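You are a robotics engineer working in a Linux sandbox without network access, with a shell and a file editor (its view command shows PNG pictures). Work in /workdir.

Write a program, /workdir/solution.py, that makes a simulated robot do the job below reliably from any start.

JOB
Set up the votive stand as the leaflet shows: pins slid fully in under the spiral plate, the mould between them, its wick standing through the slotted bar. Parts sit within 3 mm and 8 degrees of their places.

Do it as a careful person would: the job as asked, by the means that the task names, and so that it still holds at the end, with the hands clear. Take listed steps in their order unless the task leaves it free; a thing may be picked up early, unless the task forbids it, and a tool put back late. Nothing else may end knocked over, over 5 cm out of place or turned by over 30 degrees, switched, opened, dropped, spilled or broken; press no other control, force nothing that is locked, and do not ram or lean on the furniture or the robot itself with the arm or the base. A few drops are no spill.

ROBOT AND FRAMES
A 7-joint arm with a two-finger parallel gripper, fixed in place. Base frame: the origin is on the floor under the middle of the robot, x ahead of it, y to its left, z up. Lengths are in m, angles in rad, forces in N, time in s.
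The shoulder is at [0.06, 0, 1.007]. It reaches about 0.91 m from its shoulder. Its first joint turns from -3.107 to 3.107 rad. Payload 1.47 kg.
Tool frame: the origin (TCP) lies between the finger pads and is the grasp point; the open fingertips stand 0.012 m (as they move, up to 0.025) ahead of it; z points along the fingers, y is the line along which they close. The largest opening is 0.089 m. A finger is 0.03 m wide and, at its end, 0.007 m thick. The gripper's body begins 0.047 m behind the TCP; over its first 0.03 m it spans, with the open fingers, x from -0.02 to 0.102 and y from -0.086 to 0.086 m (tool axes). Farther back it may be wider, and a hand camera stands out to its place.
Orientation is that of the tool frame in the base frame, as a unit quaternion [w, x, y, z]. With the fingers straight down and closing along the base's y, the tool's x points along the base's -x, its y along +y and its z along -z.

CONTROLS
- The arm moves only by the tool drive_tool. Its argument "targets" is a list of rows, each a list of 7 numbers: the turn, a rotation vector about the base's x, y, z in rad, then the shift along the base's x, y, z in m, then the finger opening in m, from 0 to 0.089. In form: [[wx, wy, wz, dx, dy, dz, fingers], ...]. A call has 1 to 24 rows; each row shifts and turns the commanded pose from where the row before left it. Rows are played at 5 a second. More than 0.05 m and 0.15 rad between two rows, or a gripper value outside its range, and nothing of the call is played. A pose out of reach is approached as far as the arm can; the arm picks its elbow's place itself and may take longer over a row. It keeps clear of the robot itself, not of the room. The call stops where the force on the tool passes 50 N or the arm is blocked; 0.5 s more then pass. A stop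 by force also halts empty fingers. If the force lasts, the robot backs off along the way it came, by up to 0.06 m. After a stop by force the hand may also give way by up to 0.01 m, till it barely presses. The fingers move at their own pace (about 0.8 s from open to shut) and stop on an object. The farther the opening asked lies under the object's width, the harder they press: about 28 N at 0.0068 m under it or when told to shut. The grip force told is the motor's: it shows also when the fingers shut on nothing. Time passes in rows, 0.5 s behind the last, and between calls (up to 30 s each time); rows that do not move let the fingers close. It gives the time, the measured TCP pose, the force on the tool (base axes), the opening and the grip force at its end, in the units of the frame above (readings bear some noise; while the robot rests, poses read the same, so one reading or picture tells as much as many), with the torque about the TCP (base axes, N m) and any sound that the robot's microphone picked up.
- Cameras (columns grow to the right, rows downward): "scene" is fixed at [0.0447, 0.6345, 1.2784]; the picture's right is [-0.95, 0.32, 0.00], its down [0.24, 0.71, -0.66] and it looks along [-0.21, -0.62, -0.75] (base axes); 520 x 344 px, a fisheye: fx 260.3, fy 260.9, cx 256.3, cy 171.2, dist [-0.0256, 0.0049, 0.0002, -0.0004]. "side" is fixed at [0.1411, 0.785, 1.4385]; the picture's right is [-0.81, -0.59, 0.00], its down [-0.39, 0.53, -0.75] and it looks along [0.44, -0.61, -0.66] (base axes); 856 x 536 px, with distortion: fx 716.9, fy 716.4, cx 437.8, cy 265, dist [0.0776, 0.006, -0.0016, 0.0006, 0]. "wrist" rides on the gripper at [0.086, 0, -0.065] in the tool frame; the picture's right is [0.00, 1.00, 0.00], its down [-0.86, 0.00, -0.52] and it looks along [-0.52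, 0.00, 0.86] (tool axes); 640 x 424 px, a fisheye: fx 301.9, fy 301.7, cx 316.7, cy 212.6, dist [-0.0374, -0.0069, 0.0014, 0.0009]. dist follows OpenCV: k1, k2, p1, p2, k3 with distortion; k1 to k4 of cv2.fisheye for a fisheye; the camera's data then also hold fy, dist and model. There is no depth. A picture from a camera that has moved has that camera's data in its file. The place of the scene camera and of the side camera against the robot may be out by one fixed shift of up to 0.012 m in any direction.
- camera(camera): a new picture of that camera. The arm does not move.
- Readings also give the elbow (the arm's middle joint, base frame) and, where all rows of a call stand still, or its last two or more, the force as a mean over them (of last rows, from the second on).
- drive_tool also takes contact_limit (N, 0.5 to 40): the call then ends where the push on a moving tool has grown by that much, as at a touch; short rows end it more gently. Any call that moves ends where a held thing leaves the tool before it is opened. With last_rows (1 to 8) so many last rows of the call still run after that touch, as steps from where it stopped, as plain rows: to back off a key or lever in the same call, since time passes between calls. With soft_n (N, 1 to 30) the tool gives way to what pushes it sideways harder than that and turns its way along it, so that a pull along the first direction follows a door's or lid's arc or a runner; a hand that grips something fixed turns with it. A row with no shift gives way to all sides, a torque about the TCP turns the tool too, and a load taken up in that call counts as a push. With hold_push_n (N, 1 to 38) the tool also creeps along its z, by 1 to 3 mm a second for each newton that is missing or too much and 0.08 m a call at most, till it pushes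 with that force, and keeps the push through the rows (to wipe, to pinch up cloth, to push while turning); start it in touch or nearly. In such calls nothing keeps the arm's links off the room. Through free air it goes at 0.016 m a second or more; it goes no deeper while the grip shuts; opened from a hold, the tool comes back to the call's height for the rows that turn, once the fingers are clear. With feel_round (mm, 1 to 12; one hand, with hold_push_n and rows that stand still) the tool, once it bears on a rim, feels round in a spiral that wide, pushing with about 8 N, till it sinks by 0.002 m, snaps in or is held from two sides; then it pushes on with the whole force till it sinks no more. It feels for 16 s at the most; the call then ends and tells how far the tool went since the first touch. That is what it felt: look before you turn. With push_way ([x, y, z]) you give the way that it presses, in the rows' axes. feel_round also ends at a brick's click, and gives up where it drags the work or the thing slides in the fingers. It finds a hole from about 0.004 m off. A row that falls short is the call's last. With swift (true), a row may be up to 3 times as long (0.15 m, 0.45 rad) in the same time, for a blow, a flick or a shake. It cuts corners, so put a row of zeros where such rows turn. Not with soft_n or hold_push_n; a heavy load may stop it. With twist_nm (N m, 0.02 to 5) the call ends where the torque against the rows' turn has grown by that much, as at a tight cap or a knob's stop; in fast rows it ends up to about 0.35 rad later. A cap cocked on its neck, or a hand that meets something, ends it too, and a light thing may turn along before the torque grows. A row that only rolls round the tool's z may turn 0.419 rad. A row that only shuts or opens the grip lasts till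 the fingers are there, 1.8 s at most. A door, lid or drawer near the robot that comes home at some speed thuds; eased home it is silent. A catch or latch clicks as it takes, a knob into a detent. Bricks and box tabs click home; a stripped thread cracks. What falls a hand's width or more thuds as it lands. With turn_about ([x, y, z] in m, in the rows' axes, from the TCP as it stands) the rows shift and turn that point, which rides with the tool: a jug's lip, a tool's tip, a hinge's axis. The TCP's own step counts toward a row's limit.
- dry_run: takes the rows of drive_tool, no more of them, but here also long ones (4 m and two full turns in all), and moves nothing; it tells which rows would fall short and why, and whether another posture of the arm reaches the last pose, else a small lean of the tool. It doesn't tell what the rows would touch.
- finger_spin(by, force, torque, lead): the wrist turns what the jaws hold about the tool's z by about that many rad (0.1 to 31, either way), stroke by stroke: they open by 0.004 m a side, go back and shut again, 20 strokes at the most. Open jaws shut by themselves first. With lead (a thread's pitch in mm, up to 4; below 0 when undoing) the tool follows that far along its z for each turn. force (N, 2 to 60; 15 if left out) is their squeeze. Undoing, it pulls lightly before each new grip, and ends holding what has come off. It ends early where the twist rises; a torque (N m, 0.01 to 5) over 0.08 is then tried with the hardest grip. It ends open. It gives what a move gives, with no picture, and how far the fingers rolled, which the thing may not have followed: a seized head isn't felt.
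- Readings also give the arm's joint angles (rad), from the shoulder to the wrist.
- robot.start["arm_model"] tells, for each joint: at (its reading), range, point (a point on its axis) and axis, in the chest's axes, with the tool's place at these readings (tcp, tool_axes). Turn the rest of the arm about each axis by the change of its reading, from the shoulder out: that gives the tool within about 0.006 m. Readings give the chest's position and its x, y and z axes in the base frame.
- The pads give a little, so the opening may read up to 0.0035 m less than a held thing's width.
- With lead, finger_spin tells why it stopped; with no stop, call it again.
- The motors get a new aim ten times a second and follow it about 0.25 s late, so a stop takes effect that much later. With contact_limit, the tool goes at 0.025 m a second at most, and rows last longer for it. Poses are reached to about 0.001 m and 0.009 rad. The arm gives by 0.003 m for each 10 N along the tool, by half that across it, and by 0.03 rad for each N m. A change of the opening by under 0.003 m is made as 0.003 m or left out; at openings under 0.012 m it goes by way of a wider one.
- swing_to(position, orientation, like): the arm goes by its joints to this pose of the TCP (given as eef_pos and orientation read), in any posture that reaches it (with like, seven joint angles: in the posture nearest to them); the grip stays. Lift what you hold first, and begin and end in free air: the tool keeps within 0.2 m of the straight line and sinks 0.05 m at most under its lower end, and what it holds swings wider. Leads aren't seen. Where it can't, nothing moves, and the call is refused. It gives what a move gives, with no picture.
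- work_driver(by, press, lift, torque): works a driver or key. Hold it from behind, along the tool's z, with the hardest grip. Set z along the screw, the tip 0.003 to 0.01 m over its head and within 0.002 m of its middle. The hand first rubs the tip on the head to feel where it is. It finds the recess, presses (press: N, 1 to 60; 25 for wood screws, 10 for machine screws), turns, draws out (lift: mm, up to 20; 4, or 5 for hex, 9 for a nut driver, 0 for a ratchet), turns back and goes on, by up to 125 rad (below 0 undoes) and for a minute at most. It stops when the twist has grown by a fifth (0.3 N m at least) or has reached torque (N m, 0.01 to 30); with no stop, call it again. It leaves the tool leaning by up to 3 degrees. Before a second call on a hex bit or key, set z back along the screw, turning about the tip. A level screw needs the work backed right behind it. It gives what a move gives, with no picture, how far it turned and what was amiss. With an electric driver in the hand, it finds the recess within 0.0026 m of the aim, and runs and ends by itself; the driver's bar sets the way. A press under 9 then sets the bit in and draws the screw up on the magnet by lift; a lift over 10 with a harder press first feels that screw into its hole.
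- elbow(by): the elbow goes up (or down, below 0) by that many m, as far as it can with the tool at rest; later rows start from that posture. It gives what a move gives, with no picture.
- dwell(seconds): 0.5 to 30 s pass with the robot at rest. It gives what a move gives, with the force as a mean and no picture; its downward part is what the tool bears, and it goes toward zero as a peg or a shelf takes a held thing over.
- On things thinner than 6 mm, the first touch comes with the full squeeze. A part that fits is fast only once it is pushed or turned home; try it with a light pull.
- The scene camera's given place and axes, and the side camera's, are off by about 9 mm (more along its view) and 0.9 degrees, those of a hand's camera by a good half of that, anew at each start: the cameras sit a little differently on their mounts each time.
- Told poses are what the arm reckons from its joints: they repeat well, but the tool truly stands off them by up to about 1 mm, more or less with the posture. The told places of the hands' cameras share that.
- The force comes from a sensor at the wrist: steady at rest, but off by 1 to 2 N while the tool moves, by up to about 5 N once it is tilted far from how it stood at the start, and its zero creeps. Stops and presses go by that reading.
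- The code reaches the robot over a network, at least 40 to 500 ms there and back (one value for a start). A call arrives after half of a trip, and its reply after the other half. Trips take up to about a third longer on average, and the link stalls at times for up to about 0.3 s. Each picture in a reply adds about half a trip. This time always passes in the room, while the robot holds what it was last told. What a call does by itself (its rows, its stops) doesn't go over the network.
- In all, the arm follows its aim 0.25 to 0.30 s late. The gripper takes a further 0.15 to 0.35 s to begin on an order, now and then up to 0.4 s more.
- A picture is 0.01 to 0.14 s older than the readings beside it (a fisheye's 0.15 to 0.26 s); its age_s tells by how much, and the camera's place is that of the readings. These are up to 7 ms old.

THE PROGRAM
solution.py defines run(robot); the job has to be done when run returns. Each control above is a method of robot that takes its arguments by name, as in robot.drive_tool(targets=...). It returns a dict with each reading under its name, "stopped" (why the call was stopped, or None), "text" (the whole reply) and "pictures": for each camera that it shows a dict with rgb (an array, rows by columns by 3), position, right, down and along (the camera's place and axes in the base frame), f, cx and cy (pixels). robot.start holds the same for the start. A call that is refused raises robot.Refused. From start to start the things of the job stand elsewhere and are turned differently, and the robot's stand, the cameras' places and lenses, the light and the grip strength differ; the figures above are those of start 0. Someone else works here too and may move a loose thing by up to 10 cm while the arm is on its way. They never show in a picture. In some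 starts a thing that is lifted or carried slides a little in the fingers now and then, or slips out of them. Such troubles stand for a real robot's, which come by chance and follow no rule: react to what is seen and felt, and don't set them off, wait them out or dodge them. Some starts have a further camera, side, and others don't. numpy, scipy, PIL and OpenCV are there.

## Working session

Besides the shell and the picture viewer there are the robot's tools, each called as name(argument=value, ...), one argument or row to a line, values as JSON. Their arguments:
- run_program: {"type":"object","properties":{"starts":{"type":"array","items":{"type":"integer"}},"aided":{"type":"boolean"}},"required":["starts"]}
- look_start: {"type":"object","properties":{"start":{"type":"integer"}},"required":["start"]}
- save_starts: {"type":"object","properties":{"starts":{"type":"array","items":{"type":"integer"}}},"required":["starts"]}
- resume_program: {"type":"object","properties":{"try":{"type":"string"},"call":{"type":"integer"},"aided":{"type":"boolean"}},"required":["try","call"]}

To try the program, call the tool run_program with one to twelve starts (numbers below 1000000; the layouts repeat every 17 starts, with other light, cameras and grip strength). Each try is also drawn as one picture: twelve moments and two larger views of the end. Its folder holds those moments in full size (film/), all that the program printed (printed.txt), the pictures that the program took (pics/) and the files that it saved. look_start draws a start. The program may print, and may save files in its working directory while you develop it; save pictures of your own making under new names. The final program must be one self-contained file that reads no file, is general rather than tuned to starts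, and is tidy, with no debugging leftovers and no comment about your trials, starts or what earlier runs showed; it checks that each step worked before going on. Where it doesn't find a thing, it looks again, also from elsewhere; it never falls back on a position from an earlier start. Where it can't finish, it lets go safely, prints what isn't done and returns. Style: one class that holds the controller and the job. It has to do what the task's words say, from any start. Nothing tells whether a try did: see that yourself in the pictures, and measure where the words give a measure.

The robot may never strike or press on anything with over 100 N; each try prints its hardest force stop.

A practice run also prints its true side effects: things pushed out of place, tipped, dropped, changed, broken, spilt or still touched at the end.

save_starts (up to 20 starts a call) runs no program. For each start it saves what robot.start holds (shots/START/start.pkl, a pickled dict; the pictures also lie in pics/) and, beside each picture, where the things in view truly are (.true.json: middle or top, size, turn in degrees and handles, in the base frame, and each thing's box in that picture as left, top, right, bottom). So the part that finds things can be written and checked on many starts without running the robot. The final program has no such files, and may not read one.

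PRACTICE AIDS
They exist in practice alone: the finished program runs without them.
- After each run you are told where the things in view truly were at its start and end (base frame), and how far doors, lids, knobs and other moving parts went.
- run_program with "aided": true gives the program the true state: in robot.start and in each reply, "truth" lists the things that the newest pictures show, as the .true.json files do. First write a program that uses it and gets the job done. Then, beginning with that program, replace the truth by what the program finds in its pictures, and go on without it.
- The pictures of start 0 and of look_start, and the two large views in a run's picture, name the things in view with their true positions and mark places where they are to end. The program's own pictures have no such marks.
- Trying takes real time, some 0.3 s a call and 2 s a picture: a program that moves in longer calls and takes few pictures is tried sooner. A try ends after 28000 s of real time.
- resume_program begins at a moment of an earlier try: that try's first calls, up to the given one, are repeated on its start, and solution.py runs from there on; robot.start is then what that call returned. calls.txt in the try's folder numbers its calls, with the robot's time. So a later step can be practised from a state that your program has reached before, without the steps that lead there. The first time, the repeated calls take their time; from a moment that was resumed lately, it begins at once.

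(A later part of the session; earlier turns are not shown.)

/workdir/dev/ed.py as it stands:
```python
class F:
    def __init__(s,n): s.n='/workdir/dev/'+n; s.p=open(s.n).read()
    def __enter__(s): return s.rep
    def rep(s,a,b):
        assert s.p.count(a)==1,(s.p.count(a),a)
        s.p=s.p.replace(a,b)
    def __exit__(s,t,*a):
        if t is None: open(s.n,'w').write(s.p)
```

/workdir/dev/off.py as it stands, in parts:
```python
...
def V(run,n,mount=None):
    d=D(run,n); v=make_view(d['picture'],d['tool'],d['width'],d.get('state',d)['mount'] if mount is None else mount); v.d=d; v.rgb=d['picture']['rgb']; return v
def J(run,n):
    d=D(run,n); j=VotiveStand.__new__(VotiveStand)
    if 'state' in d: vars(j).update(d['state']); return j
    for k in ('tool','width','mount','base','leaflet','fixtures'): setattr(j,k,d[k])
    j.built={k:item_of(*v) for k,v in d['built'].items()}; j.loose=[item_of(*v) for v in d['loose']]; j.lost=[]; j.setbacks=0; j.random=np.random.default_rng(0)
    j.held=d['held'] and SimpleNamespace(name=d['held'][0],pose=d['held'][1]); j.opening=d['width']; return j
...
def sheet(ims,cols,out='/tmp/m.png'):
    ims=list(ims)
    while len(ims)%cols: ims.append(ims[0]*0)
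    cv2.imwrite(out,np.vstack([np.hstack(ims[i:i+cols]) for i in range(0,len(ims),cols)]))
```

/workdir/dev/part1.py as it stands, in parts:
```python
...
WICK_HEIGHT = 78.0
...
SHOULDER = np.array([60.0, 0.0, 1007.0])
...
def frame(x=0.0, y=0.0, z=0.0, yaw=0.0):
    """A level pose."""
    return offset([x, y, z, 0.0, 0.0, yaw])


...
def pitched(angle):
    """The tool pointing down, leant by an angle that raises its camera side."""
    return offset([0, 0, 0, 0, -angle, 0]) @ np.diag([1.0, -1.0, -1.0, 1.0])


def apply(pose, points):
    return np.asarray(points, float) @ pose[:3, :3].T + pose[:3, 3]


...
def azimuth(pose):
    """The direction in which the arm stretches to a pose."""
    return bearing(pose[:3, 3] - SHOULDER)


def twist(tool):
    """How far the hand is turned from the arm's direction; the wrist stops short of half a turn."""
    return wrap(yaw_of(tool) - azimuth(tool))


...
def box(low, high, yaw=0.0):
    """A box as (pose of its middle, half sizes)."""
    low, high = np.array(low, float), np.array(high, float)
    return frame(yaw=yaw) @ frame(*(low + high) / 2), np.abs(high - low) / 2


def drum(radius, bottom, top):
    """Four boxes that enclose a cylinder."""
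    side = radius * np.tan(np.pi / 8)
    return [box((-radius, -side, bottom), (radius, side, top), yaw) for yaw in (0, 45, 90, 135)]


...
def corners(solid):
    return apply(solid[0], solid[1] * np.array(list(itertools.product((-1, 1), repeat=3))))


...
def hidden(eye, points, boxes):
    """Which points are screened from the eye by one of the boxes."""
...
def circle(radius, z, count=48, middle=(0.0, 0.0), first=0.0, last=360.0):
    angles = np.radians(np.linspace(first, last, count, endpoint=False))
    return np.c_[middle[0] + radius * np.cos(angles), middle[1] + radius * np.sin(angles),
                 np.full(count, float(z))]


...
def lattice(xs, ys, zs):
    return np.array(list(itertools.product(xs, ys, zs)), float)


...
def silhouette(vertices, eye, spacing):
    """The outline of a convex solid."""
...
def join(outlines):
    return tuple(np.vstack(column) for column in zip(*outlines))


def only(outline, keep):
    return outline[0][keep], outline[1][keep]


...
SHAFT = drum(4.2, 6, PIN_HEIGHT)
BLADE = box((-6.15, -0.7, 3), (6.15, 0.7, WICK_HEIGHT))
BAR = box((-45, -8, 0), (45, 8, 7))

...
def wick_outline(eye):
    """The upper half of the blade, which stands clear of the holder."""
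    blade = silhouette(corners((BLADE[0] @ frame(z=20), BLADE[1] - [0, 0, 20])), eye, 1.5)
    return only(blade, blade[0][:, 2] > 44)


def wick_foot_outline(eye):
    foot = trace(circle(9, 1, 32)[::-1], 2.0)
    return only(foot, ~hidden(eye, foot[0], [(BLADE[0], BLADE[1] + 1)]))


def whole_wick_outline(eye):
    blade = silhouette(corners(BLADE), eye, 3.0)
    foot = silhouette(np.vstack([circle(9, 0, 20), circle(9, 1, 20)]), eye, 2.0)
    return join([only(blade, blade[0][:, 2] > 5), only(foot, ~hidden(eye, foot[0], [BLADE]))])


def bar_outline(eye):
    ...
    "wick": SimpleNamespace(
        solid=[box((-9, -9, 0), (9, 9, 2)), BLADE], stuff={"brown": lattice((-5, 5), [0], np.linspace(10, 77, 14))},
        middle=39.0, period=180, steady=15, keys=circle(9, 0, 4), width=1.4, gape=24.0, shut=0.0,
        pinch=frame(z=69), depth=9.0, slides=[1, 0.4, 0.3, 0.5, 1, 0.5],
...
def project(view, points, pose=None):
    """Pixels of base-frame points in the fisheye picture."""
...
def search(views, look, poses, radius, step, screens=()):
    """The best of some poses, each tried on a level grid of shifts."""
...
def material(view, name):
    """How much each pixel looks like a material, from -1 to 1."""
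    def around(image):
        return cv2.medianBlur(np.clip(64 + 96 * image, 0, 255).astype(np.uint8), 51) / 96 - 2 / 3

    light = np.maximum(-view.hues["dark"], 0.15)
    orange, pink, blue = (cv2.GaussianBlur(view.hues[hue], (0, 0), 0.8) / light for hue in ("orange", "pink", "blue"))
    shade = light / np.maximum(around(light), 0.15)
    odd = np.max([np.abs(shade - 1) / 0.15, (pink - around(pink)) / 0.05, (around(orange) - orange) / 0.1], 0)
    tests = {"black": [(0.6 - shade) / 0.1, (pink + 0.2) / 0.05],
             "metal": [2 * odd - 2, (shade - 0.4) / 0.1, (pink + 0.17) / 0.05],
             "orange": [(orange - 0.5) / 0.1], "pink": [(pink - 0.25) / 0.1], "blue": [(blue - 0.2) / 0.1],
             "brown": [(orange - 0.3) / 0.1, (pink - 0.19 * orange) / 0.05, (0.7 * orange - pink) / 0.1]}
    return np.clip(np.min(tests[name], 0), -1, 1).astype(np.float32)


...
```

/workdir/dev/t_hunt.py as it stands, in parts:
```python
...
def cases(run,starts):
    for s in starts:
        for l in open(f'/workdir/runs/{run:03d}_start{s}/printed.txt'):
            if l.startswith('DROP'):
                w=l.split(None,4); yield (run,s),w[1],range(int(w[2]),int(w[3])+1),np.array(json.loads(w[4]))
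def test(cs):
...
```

View /workdir/start0/pics/000_side.png

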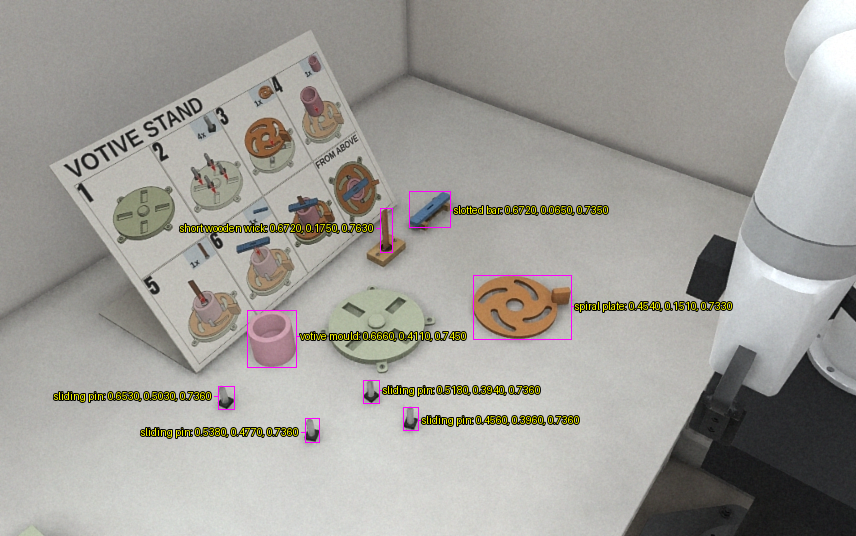

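```bash
cd /workdir; sed -n 360,375p dev/part1.py; grep -n "blocked\|TAKE wick\|HUNT wick\|!!\|plan_rescue\|set_down" runs/015_start5/printed.txt | cut -c1-230
```

```text
               "metal": lattice((-1.6, 1.6), (-1.6, 1.6), range(9, 31, 4))},
        middle=16.0, period=90, steady=15, keys=circle(6.5, 0, 4), width=8.0, gape=22.0, shut=0.0,
        pinch=frame(z=23), depth=9.0, slides=[1, 0.25, 0.3, 0.3, 1, 4],
        holds=[(22, 3), (28.5, 2.7), (24, 1.5), (3, 1), (3, -2)]),
    "plate": SimpleNamespace(
        solid=drum(58, 0, PLATE_THICKNESS) + [TAB],
        stuff={"orange": np.vstack([circle(16, 3, 8), circle(55, 3, 20),
                                    apply(TAB[0], lattice((-8, 0, 9), [0], (-10, 0, 10)))])},
        middle=3.0, period=360, steady=30, keys=circle(PIN_HOME, 0, 4), width=10.0, gape=24.0, shut=2.0,
        pinch=TAB[0] @ frame(z=4.5, yaw=180), depth=8.5, slides=[1, 1, 1, 1, 2, 1], holds=[]),
    "mould": SimpleNamespace(
        solid=drum(27, 0, MOULD_FLOOR) + [box((21, -11.2, 0), (27, 11.2, MOULD_HEIGHT), yaw) for yaw in range(0, 360, 45)],
        stuff={"pink": np.vstack([circle(25.5, z, 16) for z in (1.5, 48.5)])},
        middle=25.0, period=0, steady=20, keys=circle(8, 0, 4), width=50.0, gape=70.0, shut=46.0,
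        pinch=frame(z=41), depth=9.0, slides=[1, 0.6, 1, 0.5, 1, 0], holds=[(12, 12), (25, 12), (38, 12), (25, 5)]),
    "wick": SimpleNamespace(
41:[  92.2|55] !! the pin slipped from the fingers
98:[ 198.6|121] !! the arm does not get to its goal
192:[ 383.1|233] !! the pin slipped from the fingers
233:[ 476.9|288] !! there is no room to take the pin
257:[ 532.8|323] !! the pin slipped from the fingers
360:[ 767.2|468] TAKE wick (720.8,175.1,722.5 y-86.3 l0.0)  tool (721.1,171.0,806.6 h93.7 p15.0 r0.0)
375:[ 797.0|491] !! the wick slipped from the fingers
383:[ 819.1|507] HUNT wick [120, 121, 122, 123, 124] [570.0, 115.0, 718.0] [800.0, 345.0, 830.0] -> (719.2,175.3,735.5 y52.6 l101.5) trust 1.12 err [-0.2 -0.3 -1.2] tilt 101 cpu 5
394:[ 852.0|524] plan_rescue rest cost 42.2 (-7.4,-0.0,29.9 h0.0 p-10.0 r0.0) lean 91.5 
395:[ 852.0|524] TAKE wick (719.2,175.3,735.5 y52.6 l101.5) stray tool (681.5,206.6,746.4 h-39.6 p-0.0 r-0.0)
406:[ 882.7|546] !! the wick slipped from the fingers
414:[ 905.7|562] HUNT wick [134, 135, 136, 137, 138] [575.0, 85.0, 718.0] [805.0, 315.0, 830.0] -> (710.5,162.3,739.9 y-134.6 l105.2) trust 1.02 err [-0.  -0.  -1.3] tilt 105 cpu 5
425:[ 935.1|577] plan_rescue rest cost 45.3 (11.8,-0.0,31.7 h0.0 p27.5 r0.0) lean 92.7 
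426:[ 935.1|577] TAKE wick (710.5,162.3,739.9 y-134.6 l105.2) stray tool (672.1,200.9,750.7 h134.9 p15.0 r0.0)
439:[ 970.5|598] set_down (560.9,143.6,727.8 y-159.1 l93.6) joints [-0.576, 0.703, 0.862, 2.004, -0.07, 0.73, -1.698] 
446:[ 992.0|614] HUNT wick [148, 149, 150, 151, 152] [432.0, 65.0, 718.0] [662.0, 295.0, 830.0] -> (530.3,223.6,718.6 y20.5 l83.6) trust 1.05 err [-3.1  7.3 -2.1] tilt 96 cpu 5
457:[1027.4|632] plan_rescue rest cost 9.1 (-25.9,-0.0,71.4 h0.0 p52.5 r0.0) lean 1.1 
458:[1027.4|632] TAKE wick (530.3,223.6,718.6 y20.5 l83.6) stray tool (553.9,160.6,752.8 h-69.4 p-30.0 r-0.0)
471:[1069.3|654] set_down (547.2,120.9,711.0 y14.1 l1.0) joints [-1.511, -1.201, 1.908, 1.892, 0.265, 1.021, 1.7] 
478:[1091.3|670] HUNT wick [162, 163, 164, 165, 166] [432.0, 5.0, 718.0] [662.0, 235.0, 830.0] -> (545.6,128.1,718.9 y14.4 l83.6) trust 1.04 err [-2.7  7.6 -1.7] tilt 96 cpu 5
489:[1123.5|687] plan_rescue rest cost 9.1 (-24.3,0.0,71.6 h0.0 p52.5 r0.0) lean 1.1 
490:[1123.5|687] TAKE wick (545.6,128.1,718.9 y14.4 l83.6) stray tool (562.6,62.6,751.6 h-75.4 p-30.0 r-0.0)
503:[1170.5|715] set_down (547.1,90.1,711.4 y9.7 l0.7) joints [-1.552, -1.201, 1.901, 1.92, 0.272, 1.016, 1.702] 
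510:[1192.2|731] HUNT wick [176, 177, 178, 179, 180] [432.0, -25.0, 718.0] [662.0, 205.0, 830.0] -> (563.7,13.3,728.5 y12.6 l96.2) trust 1.11 err [ 0.3 -0.9 -0.7] tilt 96 cpu 5
521:[1223.4|747] plan_rescue rest cost 12.1 (-26.9,-0.0,36.5 h0.0 p60.0 r0.0) lean 6.2 
522:[1223.4|747] TAKE wick (563.7,13.3,728.5 y12.6 l96.2) stray tool (556.0,48.0,751.2 h102.4 p-30.0 r-0.0)
533:[1254.7|765] !! the arm stopped in row 19: the arm was blocked (forearm on something outside); the commanded pose is now the measured one
534:Setback: the arm stopped in row 19: the arm was blocked (forearm on something outside); the commanded pose is now the measured one.
535:[1257.4|766] !! the arm stopped in row 4: the arm was blocked (forearm on something outside); the commanded pose is now the measured one
536:Setback: the arm stopped in row 4: the arm was blocked (forearm on something outside); the commanded pose is now the measured one.
537:[1259.3|767] !! the arm stopped in row 5: the arm was blocked (forearm on something outside); the commanded pose is now the measured one
538:Setback: the arm stopped in row 5: the arm was blocked (forearm on something outside); the commanded pose is now the measured one.
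539:[1262.1|768] !! the arm stopped in row 4: the arm was blocked (forearm on something outside); the commanded pose is now the measured one
540:Setback: the arm stopped in row 4: the arm was blocked (forearm on something outside); the commanded pose is now the measured one.
541:[1264.0|769] !! the arm stopped in row 5: the arm was blocked (forearm on something outside); the commanded pose is now the measured one
542:Setback: the arm stopped in row 5: the arm was blocked (forearm on something outside); the commanded pose is now the measured one.
543:[1266.3|770] !! the arm stopped in row 2: the arm was blocked; the commanded pose is now the measured one
544:Setback: the arm stopped in row 2: the arm was blocked; the commanded pose is now the measured one.
545:[1268.2|771] !! the arm stopped in row 5: the arm was blocked (forearm on something outside); the commanded pose is now the measured one
546:Setback: the arm stopped in row 5: the arm was blocked (forearm on something outside); the commanded pose is now the measured one.
547:[1270.1|772] !! the arm stopped in row 4: the arm was blocked (forearm on something outside); the commanded pose is now the measured one
548:Setback: the arm stopped in row 4: the arm was blocked (forearm on something outside); the commanded pose is now the measured one.
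549:[1272.0|773] !! the arm stopped in row 4: the arm was blocked; the commanded pose is now the measured one
550:Setback: the arm stopped in row 4: the arm was blocked; the commanded pose is now the measured one.
551:Setback: the arm stopped in row 4: the arm was blocked; the commanded pose is now the measured one.
552:Setback: the arm stopped in row 3: the arm was blocked (forearm on something outside); the commanded pose is now the measured one.
553:Setback: the arm stopped in row 3: the arm was blocked (forearm on something outside); the commanded pose is now the measured one.
556:EVENTS inject pin | !the pin slipped from the fingers | hunt pin l2 z-6 t0.88 | hunt bar l17 z11 t1.01 | hunt bar l13 z15 t1.31 | !the arm does not get to its goal | hunt pin l1 z-2 t0.97 | +first | +second | inject pin | !the
```

```bash
cd /workdir; cat > /tmp/elb.py <<'E'
import re,glob,sys,json; sys.path.insert(0,'/workdir/dev')
from off import *
def fk(J):
    R=Rotation.from_euler('z',J[0])*Rotation.from_euler('y',J[1])*Rotation.from_euler('z',J[2])
    return SHOULDER+R.apply([52.5,0,293])
rows=[]
for f in glob.glob('/workdir/runs/01[45]_*/printed.txt'):
    for l in open(f):
        m=re.search(r'look (\d+) \(([-\d.]+),([-\d.]+),([-\d.]+) h([-\d.]+) p([-\d.]+) r([-\d.]+)\).*J (\[.*\])',l)
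        if m:
            n,x,y,z,h,p,r=map(float,m.groups()[:7]); J=json.loads(m.group(8))
            tool=frame(x,y,z,h)@pitched(p); e=fk(J); w=apply(tool,[0,0,-247])
            az=np.radians(azimuth(tool)); side=tool[:3,2]@[-np.sin(az),np.cos(az),0]
            rows.append((e[1],f[-22:-12],int(n),round(x),round(y),round(z),round(twist(tool)),round(p),round(side,2),np.round(e).tolist(),np.round(w).tolist(),J))
rows.sort()
for r in rows[:25]: print(*r[1:])
print()
for r in sorted(rows,key=lambda r:-abs(r[-1][2]))[:25]: print(*r[1:])
print(len(rows))
E
python3 /tmp/elb.py; sed -n 521,533p runs/015_start5/printed.txt | cut -c1-200
```

```text
015_start5 55 414 141 965 -22 36 -0.22 [-2.0, -143.0, 1261.0] [269.0, 142.0, 1164.0] [1.0, -0.7, -0.5, 2.8, -1.1, 0.7, 1.2]
015_start5 13 415 140 965 -21 36 -0.21 [-31.0, -123.0, 1262.0] [270.0, 140.0, 1164.0] [0.8, -0.7, -0.4, 2.8, -1.0, 0.6, 1.2]
015_start5 77 415 140 965 -21 36 -0.21 [-31.0, -123.0, 1262.0] [270.0, 139.0, 1165.0] [0.8, -0.7, -0.4, 2.8, -1.0, 0.6, 1.2]
015_start4 88 722 72 826 83 15 0.25 [319.0, -120.0, 1091.0] [721.0, 10.0, 1065.0] [-0.6, 1.2, 1.1, 1.2, -0.8, 1.2, -1.2]
015_start4 5 654 165 848 104 31 0.5 [319.0, -118.0, 1095.0] [716.0, 55.0, 1060.0] [-0.6, 1.2, 1.2, 1.2, -0.5, 1.4, -1.6]
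015_start4 87 721 71 837 84 15 0.26 [319.0, -118.0, 1095.0] [721.0, 5.0, 1076.0] [-0.6, 1.2, 1.2, 1.2, -0.8, 1.2, -1.2]
015_start4 86 722 72 862 87 15 0.26 [311.0, -115.0, 1119.0] [726.0, 9.0, 1100.0] [-0.6, 1.1, 1.1, 1.2, -0.7, 1.3, -1.2]
014_start3 5 612 215 855 104 31 0.5 [310.0, -112.0, 1123.0] [686.0, 111.0, 1067.0] [-0.6, 1.1, 1.2, 1.4, -0.5, 1.3, -1.6]
015_start4 89 636 197 879 71 15 0.24 [300.0, -105.0, 1149.0] [635.0, 133.0, 1118.0] [-0.6, 1.0, 1.2, 1.6, -0.7, 1.1, -0.9]
015_start4 90 637 198 837 71 15 0.24 [300.0, -105.0, 1149.0] [636.0, 135.0, 1076.0] [-0.6, 1.0, 1.2, 1.6, -0.8, 1.0, -0.9]
015_start4 96 722 -35 795 93 0 -0.0 [312.0, -99.0, 1132.0] [722.0, -35.0, 1042.0] [-0.5, 1.0, 0.7, 1.2, -0.6, 1.1, -1.3]
015_start4 97 722 -34 771 93 0 -0.0 [312.0, -99.0, 1132.0] [722.0, -34.0, 1018.0] [-0.5, 1.0, 0.7, 1.2, -0.6, 1.1, -1.3]
015_start4 98 722 -35 767 93 1 0.01 [312.0, -99.0, 1132.0] [722.0, -38.0, 1014.0] [-0.5, 1.0, 0.7, 1.3, -0.6, 1.1, -1.3]
015_start4 78 633 197 820 26 20 0.15 [275.0, -98.0, 1188.0] [573.0, 137.0, 1052.0] [-0.6, 0.8, 0.9, 1.9, -0.8, 0.5, -0.0]
015_start4 69 618 139 802 59 -1 -0.01 [284.0, -76.0, 1188.0] [618.0, 142.0, 1049.0] [-0.5, 0.8, 0.9, 1.7, -0.8, 1.0, -0.6]
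015_start4 91 610 228 886 112 0 -0.0 [293.0, -70.0, 1178.0] [609.0, 229.0, 1133.0] [-0.5, 0.9, 1.3, 1.6, -0.9, 1.3, -1.4]
014_start0 5 608 269 855 104 31 0.5 [336.0, -62.0, 1100.0] [690.0, 171.0, 1066.0] [-0.4, 1.2, 1.3, 1.3, -0.6, 1.4, -1.6]
015_start1 5 608 265 858 104 31 0.5 [328.0, -60.0, 1123.0] [688.0, 167.0, 1070.0] [-0.4, 1.1, 1.2, 1.3, -0.5, 1.3, -1.6]
015_start4 66 413 35 803 23 0 0.0 [105.0, -53.0, 1297.0] [412.0, 34.0, 1050.0] [-1.7, 0.2, 1.8, 2.6, -0.4, 0.6, -0.1]
015_start4 6 618 231 848 97 0 0.01 [303.0, -52.0, 1170.0] [618.0, 229.0, 1095.0] [-0.4, 0.9, 1.1, 1.6, -0.8, 1.2, -1.2]
015_start4 70 624 213 852 114 0 0.0 [303.0, -52.0, 1170.0] [624.0, 213.0, 1099.0] [-0.4, 0.9, 1.1, 1.6, -0.8, 1.2, -1.5]
015_start4 68 412 34 762 23 0 -0.0 [139.0, -51.0, 1289.0] [414.0, 35.0, 1009.0] [-1.1, 0.2, 1.1, 2.6, -0.5, 0.4, -0.0]
015_start4 79 623 213 852 113 0 -0.0 [301.0, -49.0, 1174.0] [623.0, 213.0, 1099.0] [-0.4, 0.9, 1.2, 1.6, -0.9, 1.2, -1.5]
015_start4 37 515 131 966 -16 36 -0.17 [48.0, -48.0, 1301.0] [369.0, 131.0, 1166.0] [0.8, -0.3, -0.5, 2.5, -0.9, 0.4, 1.0]
015_start4 84 734 65 870 -44 0 -0.0 [326.0, -47.0, 1132.0] [733.0, 66.0, 1117.0] [-0.3, 1.0, 0.7, 1.1, -0.6, 1.3, 1.0]

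015_start4 64 515 130 967 -16 36 -0.16 [39.0, -38.0, 1302.0] [369.0, 129.0, 1166.0] [-2.5, 0.3, 2.8, 2.6, -0.8, 0.3, 1.0]
014_start0 38 464 230 966 -30 36 -0.29 [59.0, -47.0, 1301.0] [318.0, 230.0, 1165.0] [-2.1, 0.3, 2.7, 2.5, -1.0, 0.6, 1.3]
015_start1 66 464 231 965 -30 36 -0.29 [59.0, -47.0, 1301.0] [320.0, 230.0, 1166.0] [-2.1, 0.3, 2.7, 2.5, -1.0, 0.6, 1.3]
015_start4 65 515 351 965 -38 36 -0.36 [106.0, 65.0, 1294.0] [370.0, 352.0, 1165.0] [-1.9, -0.1, 2.7, 2.1, -0.7, 0.6, 1.3]
014_start0 41 654 497 788 59 40 0.55 [293.0, 183.0, 1040.0] [680.0, 340.0, 977.0] [-2.4, -1.3, 2.7, 0.8, 1.3, 1.1, -1.7]
014_start0 42 655 496 769 59 40 0.55 [293.0, 183.0, 1040.0] [680.0, 339.0, 958.0] [-2.4, -1.3, 2.7, 0.7, 1.3, 1.1, -1.7]
015_start5 166 531 126 860 139 0 0.0 [148.0, 58.0, 1285.0] [532.0, 126.0, 1107.0] [-2.3, -0.2, 2.6, 2.1, 0.2, 0.8, -2.6]
015_start5 173 566 105 830 41 0 -0.0 [193.0, 85.0, 1259.0] [567.0, 105.0, 1077.0] [-2.4, -0.4, 2.6, 2.0, 0.3, 0.8, -0.9]
015_start5 158 560 180 830 -41 0 -0.0 [184.0, 98.0, 1259.0] [558.0, 181.0, 1077.0] [-2.3, -0.4, 2.6, 2.0, 0.3, 0.8, 0.5]
015_start5 159 551 204 830 46 0 -0.0 [184.0, 98.0, 1259.0] [551.0, 205.0, 1077.0] [-2.3, -0.4, 2.6, 2.0, 0.3, 0.8, -1.0]
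014_start0 39 464 451 966 -48 36 -0.44 [104.0, 125.0, 1274.0] [320.0, 451.0, 1166.0] [-1.7, -0.3, 2.6, 1.9, -0.6, 0.7, 1.4]
015_start1 67 464 450 965 -48 36 -0.44 [104.0, 125.0, 1274.0] [320.0, 451.0, 1165.0] [-1.7, -0.3, 2.6, 1.9, -0.6, 0.7, 1.4]
015_start4 54 652 243 842 0 0 0.0 [256.0, 143.0, 1179.0] [652.0, 243.0, 1088.0] [-2.4, -0.8, 2.6, 1.4, 0.4, 1.1, -0.2]
015_start5 157 515 451 965 -45 36 -0.42 [122.0, 145.0, 1259.0] [370.0, 451.0, 1165.0] [-1.8, -0.4, 2.6, 1.8, -0.5, 0.7, 1.2]
015_start1 72 572 310 852 114 0 0.0 [201.0, 148.0, 1223.0] [572.0, 310.0, 1099.0] [-2.2, -0.6, 2.6, 1.6, 0.4, 1.0, -2.2]
015_start4 55 636 254 841 69 0 0.0 [229.0, 148.0, 1202.0] [636.0, 253.0, 1088.0] [-2.3, -0.7, 2.6, 1.4, 0.4, 1.1, -1.4]
015_start4 56 620 242 841 139 0 0.0 [229.0, 148.0, 1202.0] [620.0, 242.0, 1088.0] [-2.3, -0.7, 2.6, 1.6, 0.4, 1.0, -2.6]
015_start5 171 514 450 965 -45 36 -0.42 [107.0, 151.0, 1259.0] [368.0, 450.0, 1164.0] [-1.7, -0.4, 2.6, 1.8, -0.5, 0.7, 1.2]
015_start5 167 622 310 851 119 0 -0.0 [241.0, 162.0, 1179.0] [621.0, 310.0, 1098.0] [-2.3, -0.8, 2.6, 1.4, 0.4, 1.1, -2.3]
015_start5 181 620 307 851 128 0 0.0 [241.0, 162.0, 1179.0] [620.0, 307.0, 1098.0] [-2.3, -0.8, 2.6, 1.4, 0.4, 1.1, -2.4]
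014_start0 40 655 498 812 58 40 0.55 [292.0, 176.0, 1071.0] [677.0, 340.0, 1001.0] [-2.4, -1.2, 2.6, 0.8, 1.3, 1.2, -1.6]
015_start5 180 531 97 861 143 0 -0.0 [150.0, 53.0, 1286.0] [531.0, 97.0, 1108.0] [-2.3, -0.2, 2.5, 2.2, 0.2, 0.8, -2.6]
015_start5 172 569 80 830 -46 0 0.0 [194.0, 80.0, 1260.0] [569.0, 80.0, 1077.0] [-2.4, -0.4, 2.5, 2.0, 0.4, 0.8, 0.6]
014_start0 83 670 172 861 76 15 0.25 [256.0, 107.0, 1204.0] [672.0, 109.0, 1100.0] [-2.5, -0.7, 2.5, 1.5, 0.7, 1.1, -1.8]
014_start0 84 672 171 836 74 15 0.25 [271.0, 118.0, 1181.0] [671.0, 106.0, 1075.0] [-2.5, -0.8, 2.5, 1.5, 0.8, 1.1, -1.8]
578
[1223.4|747] plan_rescue rest cost 12.1 (-26.9,-0.0,36.5 h0.0 p60.0 r0.0) lean 6.2 
[1223.4|747] TAKE wick (563.7,13.3,728.5 y12.6 l96.2) stray tool (556.0,48.0,751.2 h102.4 p-30.0 r-0.0)
[1226.0|748] set_fingers 24.0 -> 23.6 force 0.1 F [-0.6, -0.5, 1.5] 
[1231.0|751] look 186 (567.2,38.8,832.4 h-45.4 p-0.4 r0.0) w 23.6 J [-0.2, 0.3, 0.3, 2.1, -0.1, 0.8, 1.0]
[1236.2|754] look 187 (568.2,64.0,831.1 h44.5 p0.4 r0.0) w 23.6 J [-0.4, 0.4, 0.5, 2.0, -0.2, 0.8, -0.5]
[1241.0|757] look 188 (556.5,47.6,799.3 h102.2 p-29.9 r0.0) w 23.6 J [-0.2, 0.4, 0.5, 2.1, -0.9, 1.0, -0.8]
[1241.0|757]    refine stray wick [186, 187, 188] (563.7,13.3,728.5 y12.6 l96.2) -> (563.5,13.7,728.1 y12.6 l96.0) support 0.79
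[1243.5|760] look 189 (555.8,48.9,774.1 h102.7 p-30.1 r0.0) w 23.6 J [-0.1, 0.5, 0.5, 2.1, -1.0, 0.9, -0.8]
[1243.5|760]    refine stray wick [186, 187, 189] (563.5,13.7,728.1 y12.6 l96.0) -> (563.3,13.5,727.3 y12.6 l95.8) support 0.79
[1244.6|761] settle miss [ 0.16 -0.06  0.53] turn [ 0.14  0.23 -0.88] 
[1246.7|762] drive {'contact_limit': 4} -> (555.7,48.5,749.9 h101.6 p-29.4 r0.2) miss [-0.2  0.6 -0.3]  F [-0.1, -0.2, 1.3] w 23.6  
[1248.2|763] set_fingers 0.0 -> 12.8 force 28.4 F [-0.2, -0.3, 1.4] 
[1254.7|765] !! the arm stopped in row 19: the arm was blocked (forearm on something outside); the commanded pose is now the measured one
```

```bash
cd /workdir; cat > /tmp/a.py <<'E'
import sys; sys.path.insert(0,'/workdir/dev')
from off import *
ims=[]
for n in (120,122,124,134,136,138,148,149,150,151,152,178):
    v=V((15,5),n); t=[x for x in v.d['truth'] if 'wick' in x['name'] and 'holder' not in x['name']][0]
    c=1000*np.array(t['centre'])
    px=project(v,c[None])[0]; size=380; half=85; k=size/(2*half); M=np.array([[k,0,size/2-k*px[0]],[0,k,size/2-k*px[1]]])
    ims.append(cv2.warpAffine(np.ascontiguousarray(v.rgb[:,:,::-1]),M,(size,size),flags=cv2.INTER_CUBIC))
print(t)
sheet(ims,4)
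E
python3 /tmp/a.py
```

```text
{'name': 'short wooden wick', 'centre': [0.555, 0.052, 0.725], 'size': [0.018, 0.018, 0.078], 'yaw': -168.0, 'tilt': 96, 'foot_top_z': [0.712, 0.738]}
```

View /tmp/m.png

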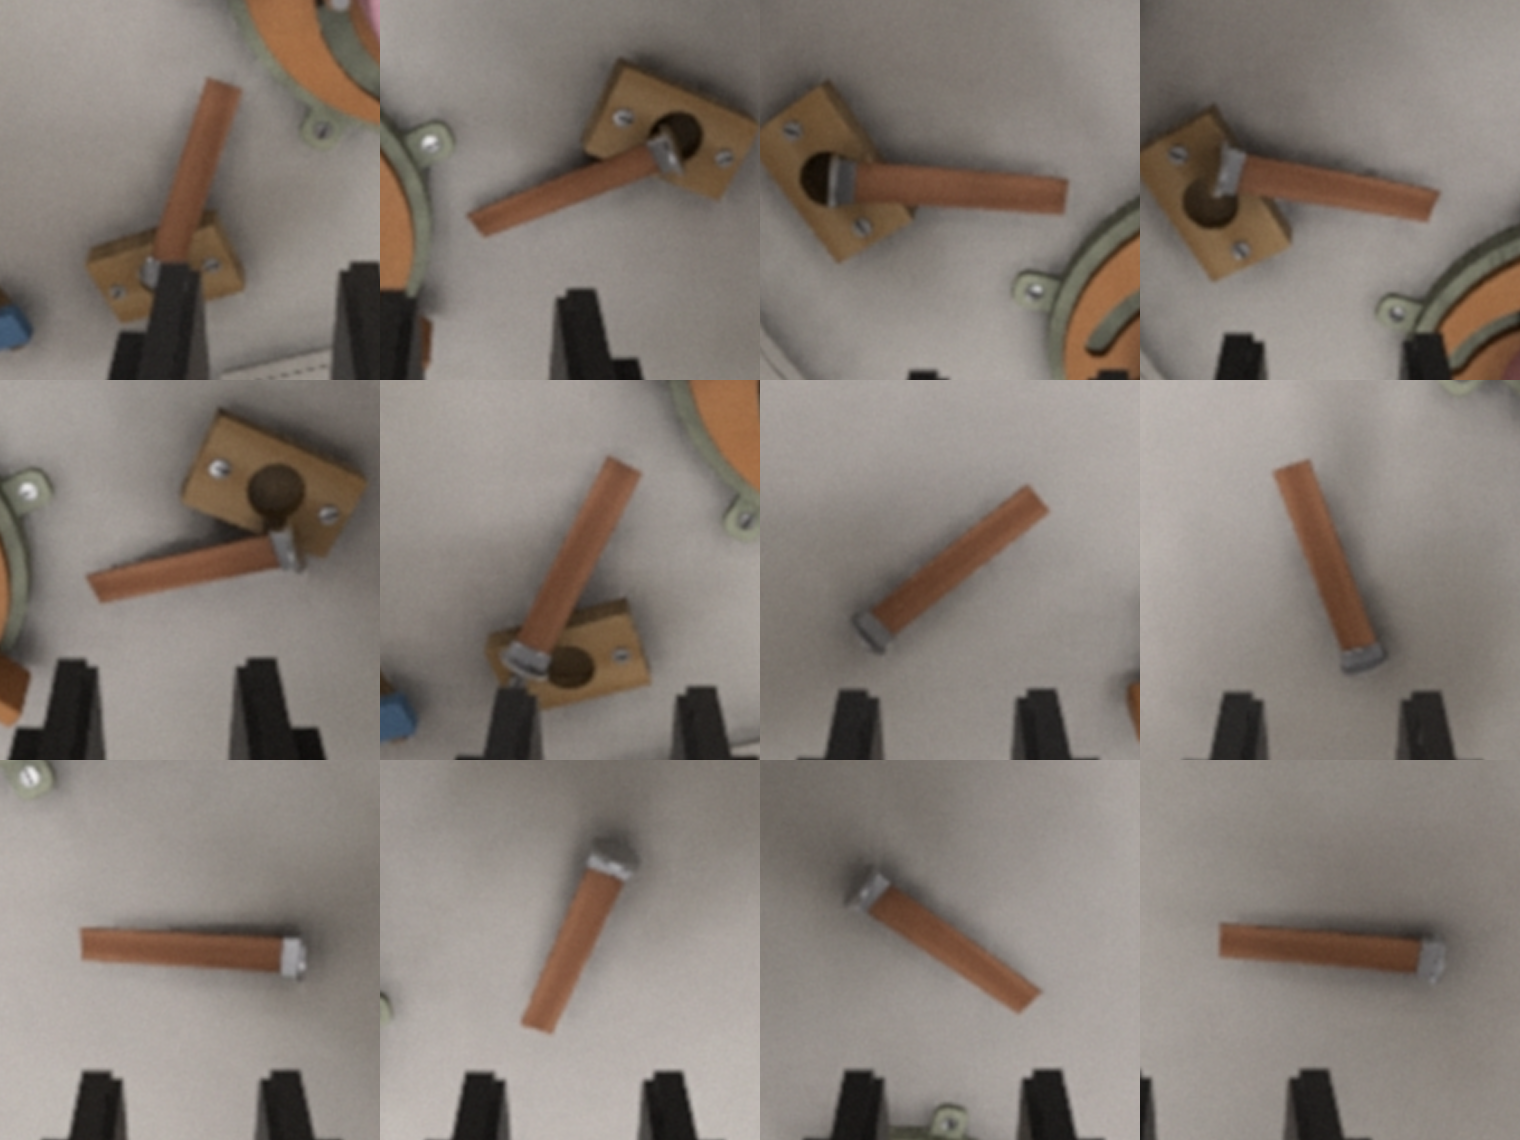

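```bash
cd /workdir; cat > /tmp/e.py <<'E'
import sys; sys.path.insert(0,'/workdir/dev')
from ed import F
with F('part1.py') as rep:
    rep('''BLADE = box((-6.15, -0.7, 3), (6.15, 0.7, WICK_HEIGHT))
''','''CLAMP = box((-7.2, -1.6, 1), (7.2, 1.6, 7))
BLADE = box((-6.15, -0.7, 7), (6.15, 0.7, WICK_HEIGHT))
''')
    rep('''    blade = silhouette(corners((BLADE[0] @ frame(z=20), BLADE[1] - [0, 0, 20])), eye, 1.5)
''','''    blade = silhouette(corners((BLADE[0] @ frame(z=18), BLADE[1] - [0, 0, 18])), eye, 1.5)
''')
    rep('''    return only(foot, ~hidden(eye, foot[0], [(BLADE[0], BLADE[1] + 1)]))
''','''    return only(foot, ~hidden(eye, foot[0], [CLAMP, (BLADE[0], BLADE[1] + 1)]))
''')
    rep('''    foot = silhouette(np.vstack([circle(9, 0, 20), circle(9, 1, 20)]), eye, 2.0)
    return join([only(blade, blade[0][:, 2] > 5), only(foot, ~hidden(eye, foot[0], [BLADE]))])
''','''    foot = silhouette(np.vstack([circle(9, 0, 20), circle(9, 1, 20)]), eye, 2.0)
    clamp = silhouette(corners(CLAMP), eye, 1.5)
    return join([blade, only(clamp, np.abs(clamp[0][:, 0]) > 7), only(foot, ~hidden(eye, foot[0], [CLAMP, BLADE]))])
''')
    rep('''        solid=[box((-9, -9, 0), (9, 9, 2)), BLADE], stuff={"brown": lattice((-5, 5), [0], np.linspace(10, 77, 14))},
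''','''        solid=drum(9, 0, 1) + [CLAMP, BLADE],
        stuff={"brown": lattice((-5, 5), [0], np.linspace(9, 77, 14)),
               "metal": np.vstack([lattice((-5, 0, 5), [0], (3, 5.5)), circle(7, 0.5, 8)])},
''')
E
python3 /tmp/e.py; cat > /tmp/a.py <<'E'
import sys; sys.path.insert(0,'/workdir/dev')
from t_hunt import *
test([((15,5),'wick',range(n,n+5),np.array(s)) for n,s in ((120,[685,230,718.]),(134,[690,200,718.]),(148,[547,180,718.]),(162,[547,120,718.]),(176,[547,90,718.]))]+[c for c in cases(11,[0,3,4]) if c[1]=='wick'])
E
python3 /tmp/a.py
```

```text
(15, 5) wick err [-0.3 -0.3 -1.3] tilt 101/101 trust 0.98 6.0s
    pick (681.4,206.6,746.4 h-39.7 p0.0 r0.0) rest 42.2 (-7.4,0.0,28.8 h0.0 p-10.0 r0.0) lean 91.4 0.3s
(15, 5) wick err [-0.9  0.9 -1.4] tilt 106/105 trust 1.04 5.6s
    pick (671.3,201.7,750.5 h-44.9 p-15.0 r-0.0) rest 45.8 (-10.8,0.0,32.7 h0.0 p-30.0 r0.0) lean 91.2 0.6s
(15, 5) wick err [-0.6  0.5 -1.3] tilt 96/96 trust 0.93 5.4s
    pick (547.4,177.9,749.1 h110.6 p-30.0 r0.0) rest 12.0 (-25.4,0.0,36.9 h0.0 p60.0 r0.0) lean 6.1 1.2s
(15, 5) wick err [-2.9  8.6 -1.8] tilt 97/96 trust 0.83 5.0s
    pick (555.9,88.4,750.2 h104.6 p-30.0 r0.0) rest 12.2 (-27.0,-0.0,36.5 h0.0 p60.0 r0.0) lean 6.6 1.2s
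(15, 5) wick err [-1.8  8.8 -1.7] tilt 96/96 trust 0.86 4.9s
    pick (553.9,57.6,750.2 h102.4 p-30.0 r0.0) rest 12.1 (-26.9,-0.0,36.5 h0.0 p60.0 r0.0) lean 6.4 1.2s
(11, 3) wick err [ 0.1 -0.1 -0.1] tilt 96/96 trust 0.89 5.2s
    pick (619.8,158.5,751.8 h47.1 p-30.0 r-0.0) rest 12.1 (-26.9,0.0,36.5 h0.0 p60.0 r0.0) lean 6.4 1.1s
(11, 4) wick err [-0.8  0.   0.1] tilt 0/0 trust 0.85 5.2s
    pick (617.2,87.9,804.2 h90.3 p15.1 r-0.1) rest 2.5 (-4.1,0.0,84.1 h0.0 p15.0 r0.0) lean 0.0 0.1s
```

View /tmp/m.png

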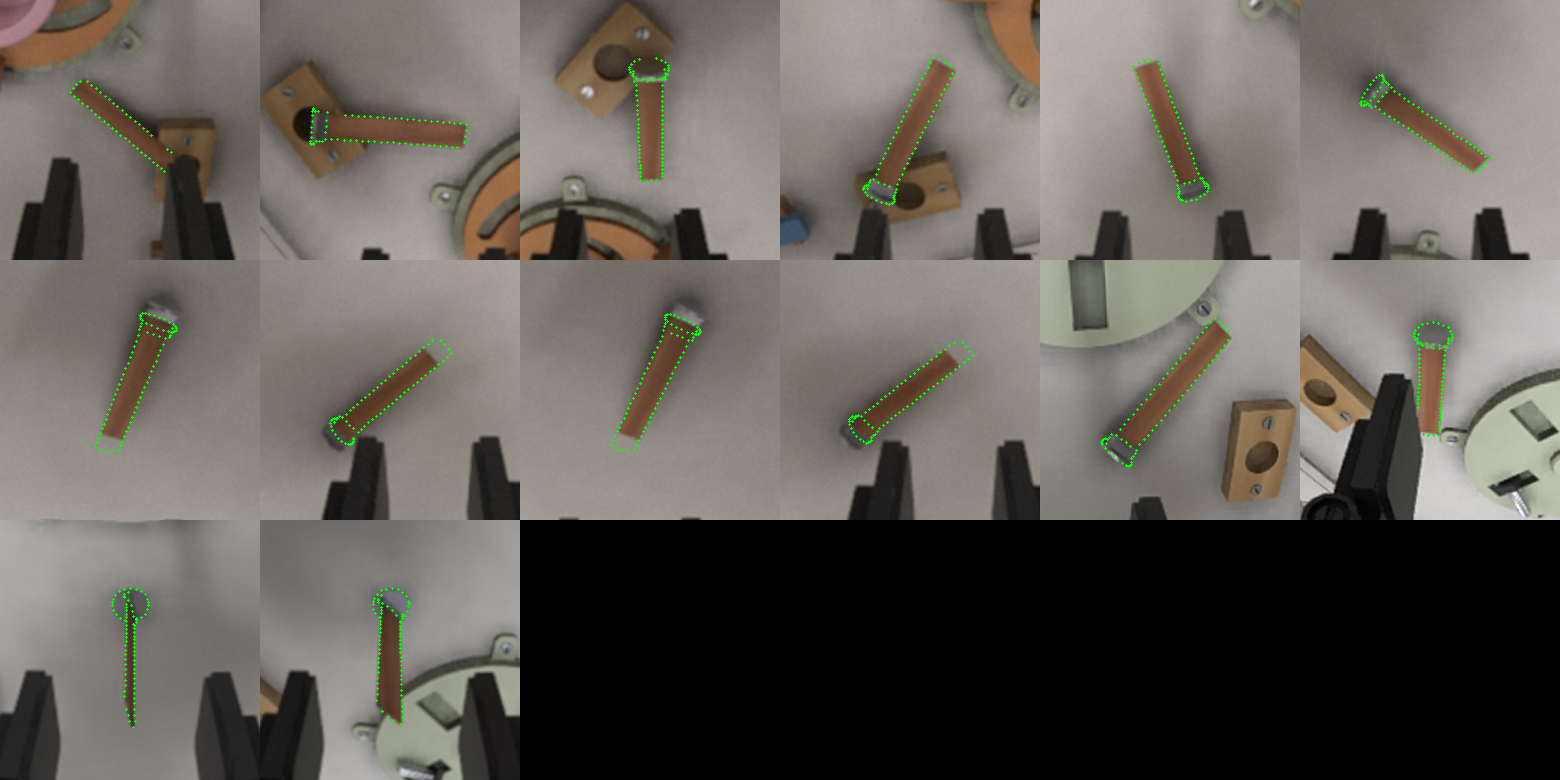

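```bash
cd /workdir; cat > /tmp/e.py <<'E'
import sys; sys.path.insert(0,'/workdir/dev')
from ed import F
with F('part1.py') as rep:
    rep('''               "metal": np.vstack([lattice((-5, 0, 5), [0], (3, 5.5))''','''               "grey": np.vstack([lattice((-5, 0, 5), [0], (3, 5.5))''')
    rep('''             "orange": [(orange - 0.5) / 0.1],''','''             "grey": [odd - 0.5, (0.3 - orange) / 0.1],
             "orange": [(orange - 0.5) / 0.1],''')
E
python3 /tmp/e.py;  python3 /tmp/a.py | grep -v pick
```

```text
(15, 5) wick err [-0.3 -0.3 -1.3] tilt 101/101 trust 0.95 5.8s
(15, 5) wick err [-0.9  0.9 -1.4] tilt 106/105 trust 1.00 5.7s
(15, 5) wick err [-0.5  0.6 -1.3] tilt 96/96 trust 1.02 5.2s
(15, 5) wick err [-0.9  0.7 -0.9] tilt 96/96 trust 0.97 4.9s
(15, 5) wick err [-0.   0.9 -0.9] tilt 96/96 trust 1.01 4.8s
(11, 3) wick err [-0.1 -0.2 -0.1] tilt 97/96 trust 0.98 5.2s
(11, 4) wick err [-0.8  0.   0.1] tilt 0/0 trust 0.83 5.3s
```

```bash
cd /workdir; sed -n 360,440p runs/015_start5/printed.txt | grep -v " look " | cut -c1-200; sed -n 540,550p runs/015_start5/calls.txt | cut -c1-300
```

```text
[ 767.2|468] TAKE wick (720.8,175.1,722.5 y-86.3 l0.0)  tool (721.1,171.0,806.6 h93.7 p15.0 r0.0)
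[ 769.9|469] set_fingers 24.0 -> 24.0 force 0.0 F [-0.9, -0.4, 1.0] 
[ 772.8|470] drive {} -> (732.1,169.1,964.3 h-29.9 p0.4 r-0.1) miss [-3.8  2.8 95.6]  F [-0.4, -0.4, 0.8] w 24.0  
[ 776.4|473] drive {} -> (728.8,181.8,963.8 h26.2 p0.4 r-0.0) miss [-0.8 -8.3 95.1]  F [0.0, 0.2, 0.7] w 24.0  
[ 782.3|478]    refine wick [115, 116, 117] (720.8,175.1,722.5 y-86.3 l0.0) -> (721.5,174.6,722.5 y-92.4 l0.0) support 0.69
[ 784.7|481]    refine wick [115, 116, 118] (721.5,174.6,722.5 y-92.4 l0.0) -> (721.4,174.6,722.5 y-93.4 l0.0) support 0.71
[ 788.5|485] settle miss [ 0.22 -0.04 -0.28] turn [-0.67  0.56  0.48] 
[ 790.9|486] drive {'contact_limit': 4} -> (721.9,171.2,806.3 h87.0 p14.3 r-0.5) miss [ 0.2  0.4 -0.3]  F [-0.3, -0.3, 0.5] w 24.0  
[ 792.6|487] set_fingers 0.0 -> 1.2 force 23.7 F [0.2, 0.2, 0.5] 
[ 795.1|490]    refine held wick [119] (721.1,174.7,741.2 y-92.8 l0.8) -> (721.7,179.0,741.1 y-92.8 l2.1) support 0.93
[ 797.0|491] !! the wick slipped from the fingers
Setback: the wick slipped from the fingers.
[ 798.5|492] set_fingers 24.0 -> 24.0 force 0.0 F [-0.2, -0.6, 0.1] 
[ 819.1|507] HUNT wick [120, 121, 122, 123, 124] [570.0, 115.0, 718.0] [800.0, 345.0, 830.0] -> (719.2,175.3,735.5 y52.6 l101.5) trust 1.12 err [-0.2 -0.3 -1.2] tilt 101 cpu 5
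[ 839.3|516]    refine plate [125, 126, 127] (636.4,300.2,728.5 y-90.1 l0.0) -> (636.8,299.9,727.8 y-91.4 l0.2) support 0.87
[ 839.3|516]    refine mould [125, 126, 127] (636.4,300.2,734.5 y-90.1 l0.0) -> (636.5,300.0,734.1 y-90.1 l0.3) support 0.88
[ 839.3|516] inspect first pin:0.29 second pin:0.35 third pin:0.18 fourth pin:0.07 plate:0.26 mould:0.10 
[ 852.0|524] survey bar(723.0,65.0,733.3 y-90.2 l13.5) wick(719.2,175.3,735.5 y52.6 l101.5) 
[ 852.0|524] plan_fitting wick NONE 
[ 852.0|524] plan_rescue rest cost 42.2 (-7.4,-0.0,29.9 h0.0 p-10.0 r0.0) lean 91.5 
[ 852.0|524] TAKE wick (719.2,175.3,735.5 y52.6 l101.5) stray tool (681.5,206.6,746.4 h-39.6 p-0.0 r-0.0)
[ 853.5|525] set_fingers 24.0 -> 24.0 force 0.0 F [-0.7, 0.1, 0.6] 
[ 869.1|534]    refine stray wick [130, 131, 132] (719.2,175.3,735.5 y52.6 l101.5) -> (718.9,175.6,735.4 y52.8 l101.8) support 0.80
[ 871.5|537]    refine stray wick [130, 131, 133] (718.9,175.6,735.4 y52.8 l101.8) -> (719.0,175.7,735.6 y52.8 l101.9) support 0.80
[ 876.9|543] settle miss [-0.14 -0.09  0.1 ] turn [0.86 0.53 0.11] 
[ 879.6|544] drive {'contact_limit': 4} -> (681.4,206.9,746.0 h-39.4 p-0.5 r-0.2) miss [ 0.2  0.4 -0.2]  F [-0.4, -0.5, 0.7] w 24.0  
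[ 881.2|545] set_fingers 0.0 -> 12.8 force 27.7 F [-0.4, -0.3, 1.0] 
[ 882.7|546] !! the wick slipped from the fingers
Setback: the wick slipped from the fingers.
[ 884.4|547] set_fingers 24.0 -> 24.0 force 0.0 F [-0.3, -0.3, 0.7] 
[ 905.7|562] HUNT wick [134, 135, 136, 137, 138] [575.0, 85.0, 718.0] [805.0, 315.0, 830.0] -> (710.5,162.3,739.9 y-134.6 l105.2) trust 1.02 err [-0.  -0.  -1.3] tilt 105 cpu 5
[ 926.2|571]    refine plate [139, 140, 141] (636.4,300.2,728.5 y-90.1 l0.0) -> (636.9,300.0,727.6 y-91.3 l0.5) support 0.87
[ 926.2|571]    refine mould [139, 140, 141] (636.4,300.2,734.5 y-90.1 l0.0) -> (636.7,299.9,734.0 y-90.1 l0.4) support 0.85
[ 926.2|571] inspect first pin:0.29 second pin:0.35 third pin:0.18 fourth pin:0.07 plate:0.34 mould:0.17 
[ 935.1|577] survey bar(723.0,65.0,733.3 y-90.2 l13.5) wick(710.5,162.3,739.9 y-134.6 l105.2) 
[ 935.1|577] plan_fitting wick NONE 
[ 935.1|577] plan_rescue rest cost 45.3 (11.8,-0.0,31.7 h0.0 p27.5 r0.0) lean 92.7 
[ 935.1|577] TAKE wick (710.5,162.3,739.9 y-134.6 l105.2) stray tool (672.1,200.9,750.7 h134.9 p15.0 r0.0)
[ 936.9|578] set_fingers 24.0 -> 24.0 force 0.0 F [-0.8, -0.6, 1.3] 
[ 952.2|587]    refine stray wick [144, 145, 146] (710.5,162.3,739.9 y-134.6 l105.2) -> (710.4,162.5,739.9 y-134.5 l105.6) support 0.71
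[ 954.6|590]    refine stray wick [144, 145, 147] (710.4,162.5,739.9 y-134.5 l105.6) -> (710.4,162.5,740.1 y-134.4 l105.8) support 0.72
[ 955.6|591] settle miss [0.02 0.15 0.83] turn [ 1.02  0.22 -0.25] 
[ 958.5|592] drive {'contact_limit': 4} -> (671.1,200.8,748.8 h135.0 p15.3 r0.5) miss [-0.8  0.1 -1.6]  F [-0.1, -0.2, 0.5] w 24.0  
[ 960.0|593] set_fingers 0.0 -> 12.8 force 28.1 F [-0.1, 0.1, 1.7] 
[ 967.4|596] drive {'contact_limit': 3} -> (542.6,191.4,749.1 h110.4 p27.3 r-0.1) miss [ 0.5 -0.9 10.1] stopped in row 8: F [-0.1, -0.2, 0.5] w 12.8  
[ 968.9|597] set_fingers 24.0 -> 23.6 force 0.1 F [0.0, -0.1, 0.2] 
[ 970.5|598] set_down (560.9,143.6,727.8 y-159.1 l93.6) joints [-0.576, 0.703, 0.862, 2.004, -0.07, 0.73, -1.698] 
[ 971.6|599] set_fingers 24.0 -> 23.6 force 0.2 F [0.1, -0.3, 0.2] 
540 874.3 s drive_tool
541 875.2 s drive_tool
542 876.0 s drive_tool
543 876.9 s drive_tool
544 879.6 s drive_tool
545 881.2 s drive_tool
546 882.7 s drive_tool
547 884.4 s drive_tool
548 888.0 s drive_tool
549 889.1 s dwell
550 889.3 s camera
```

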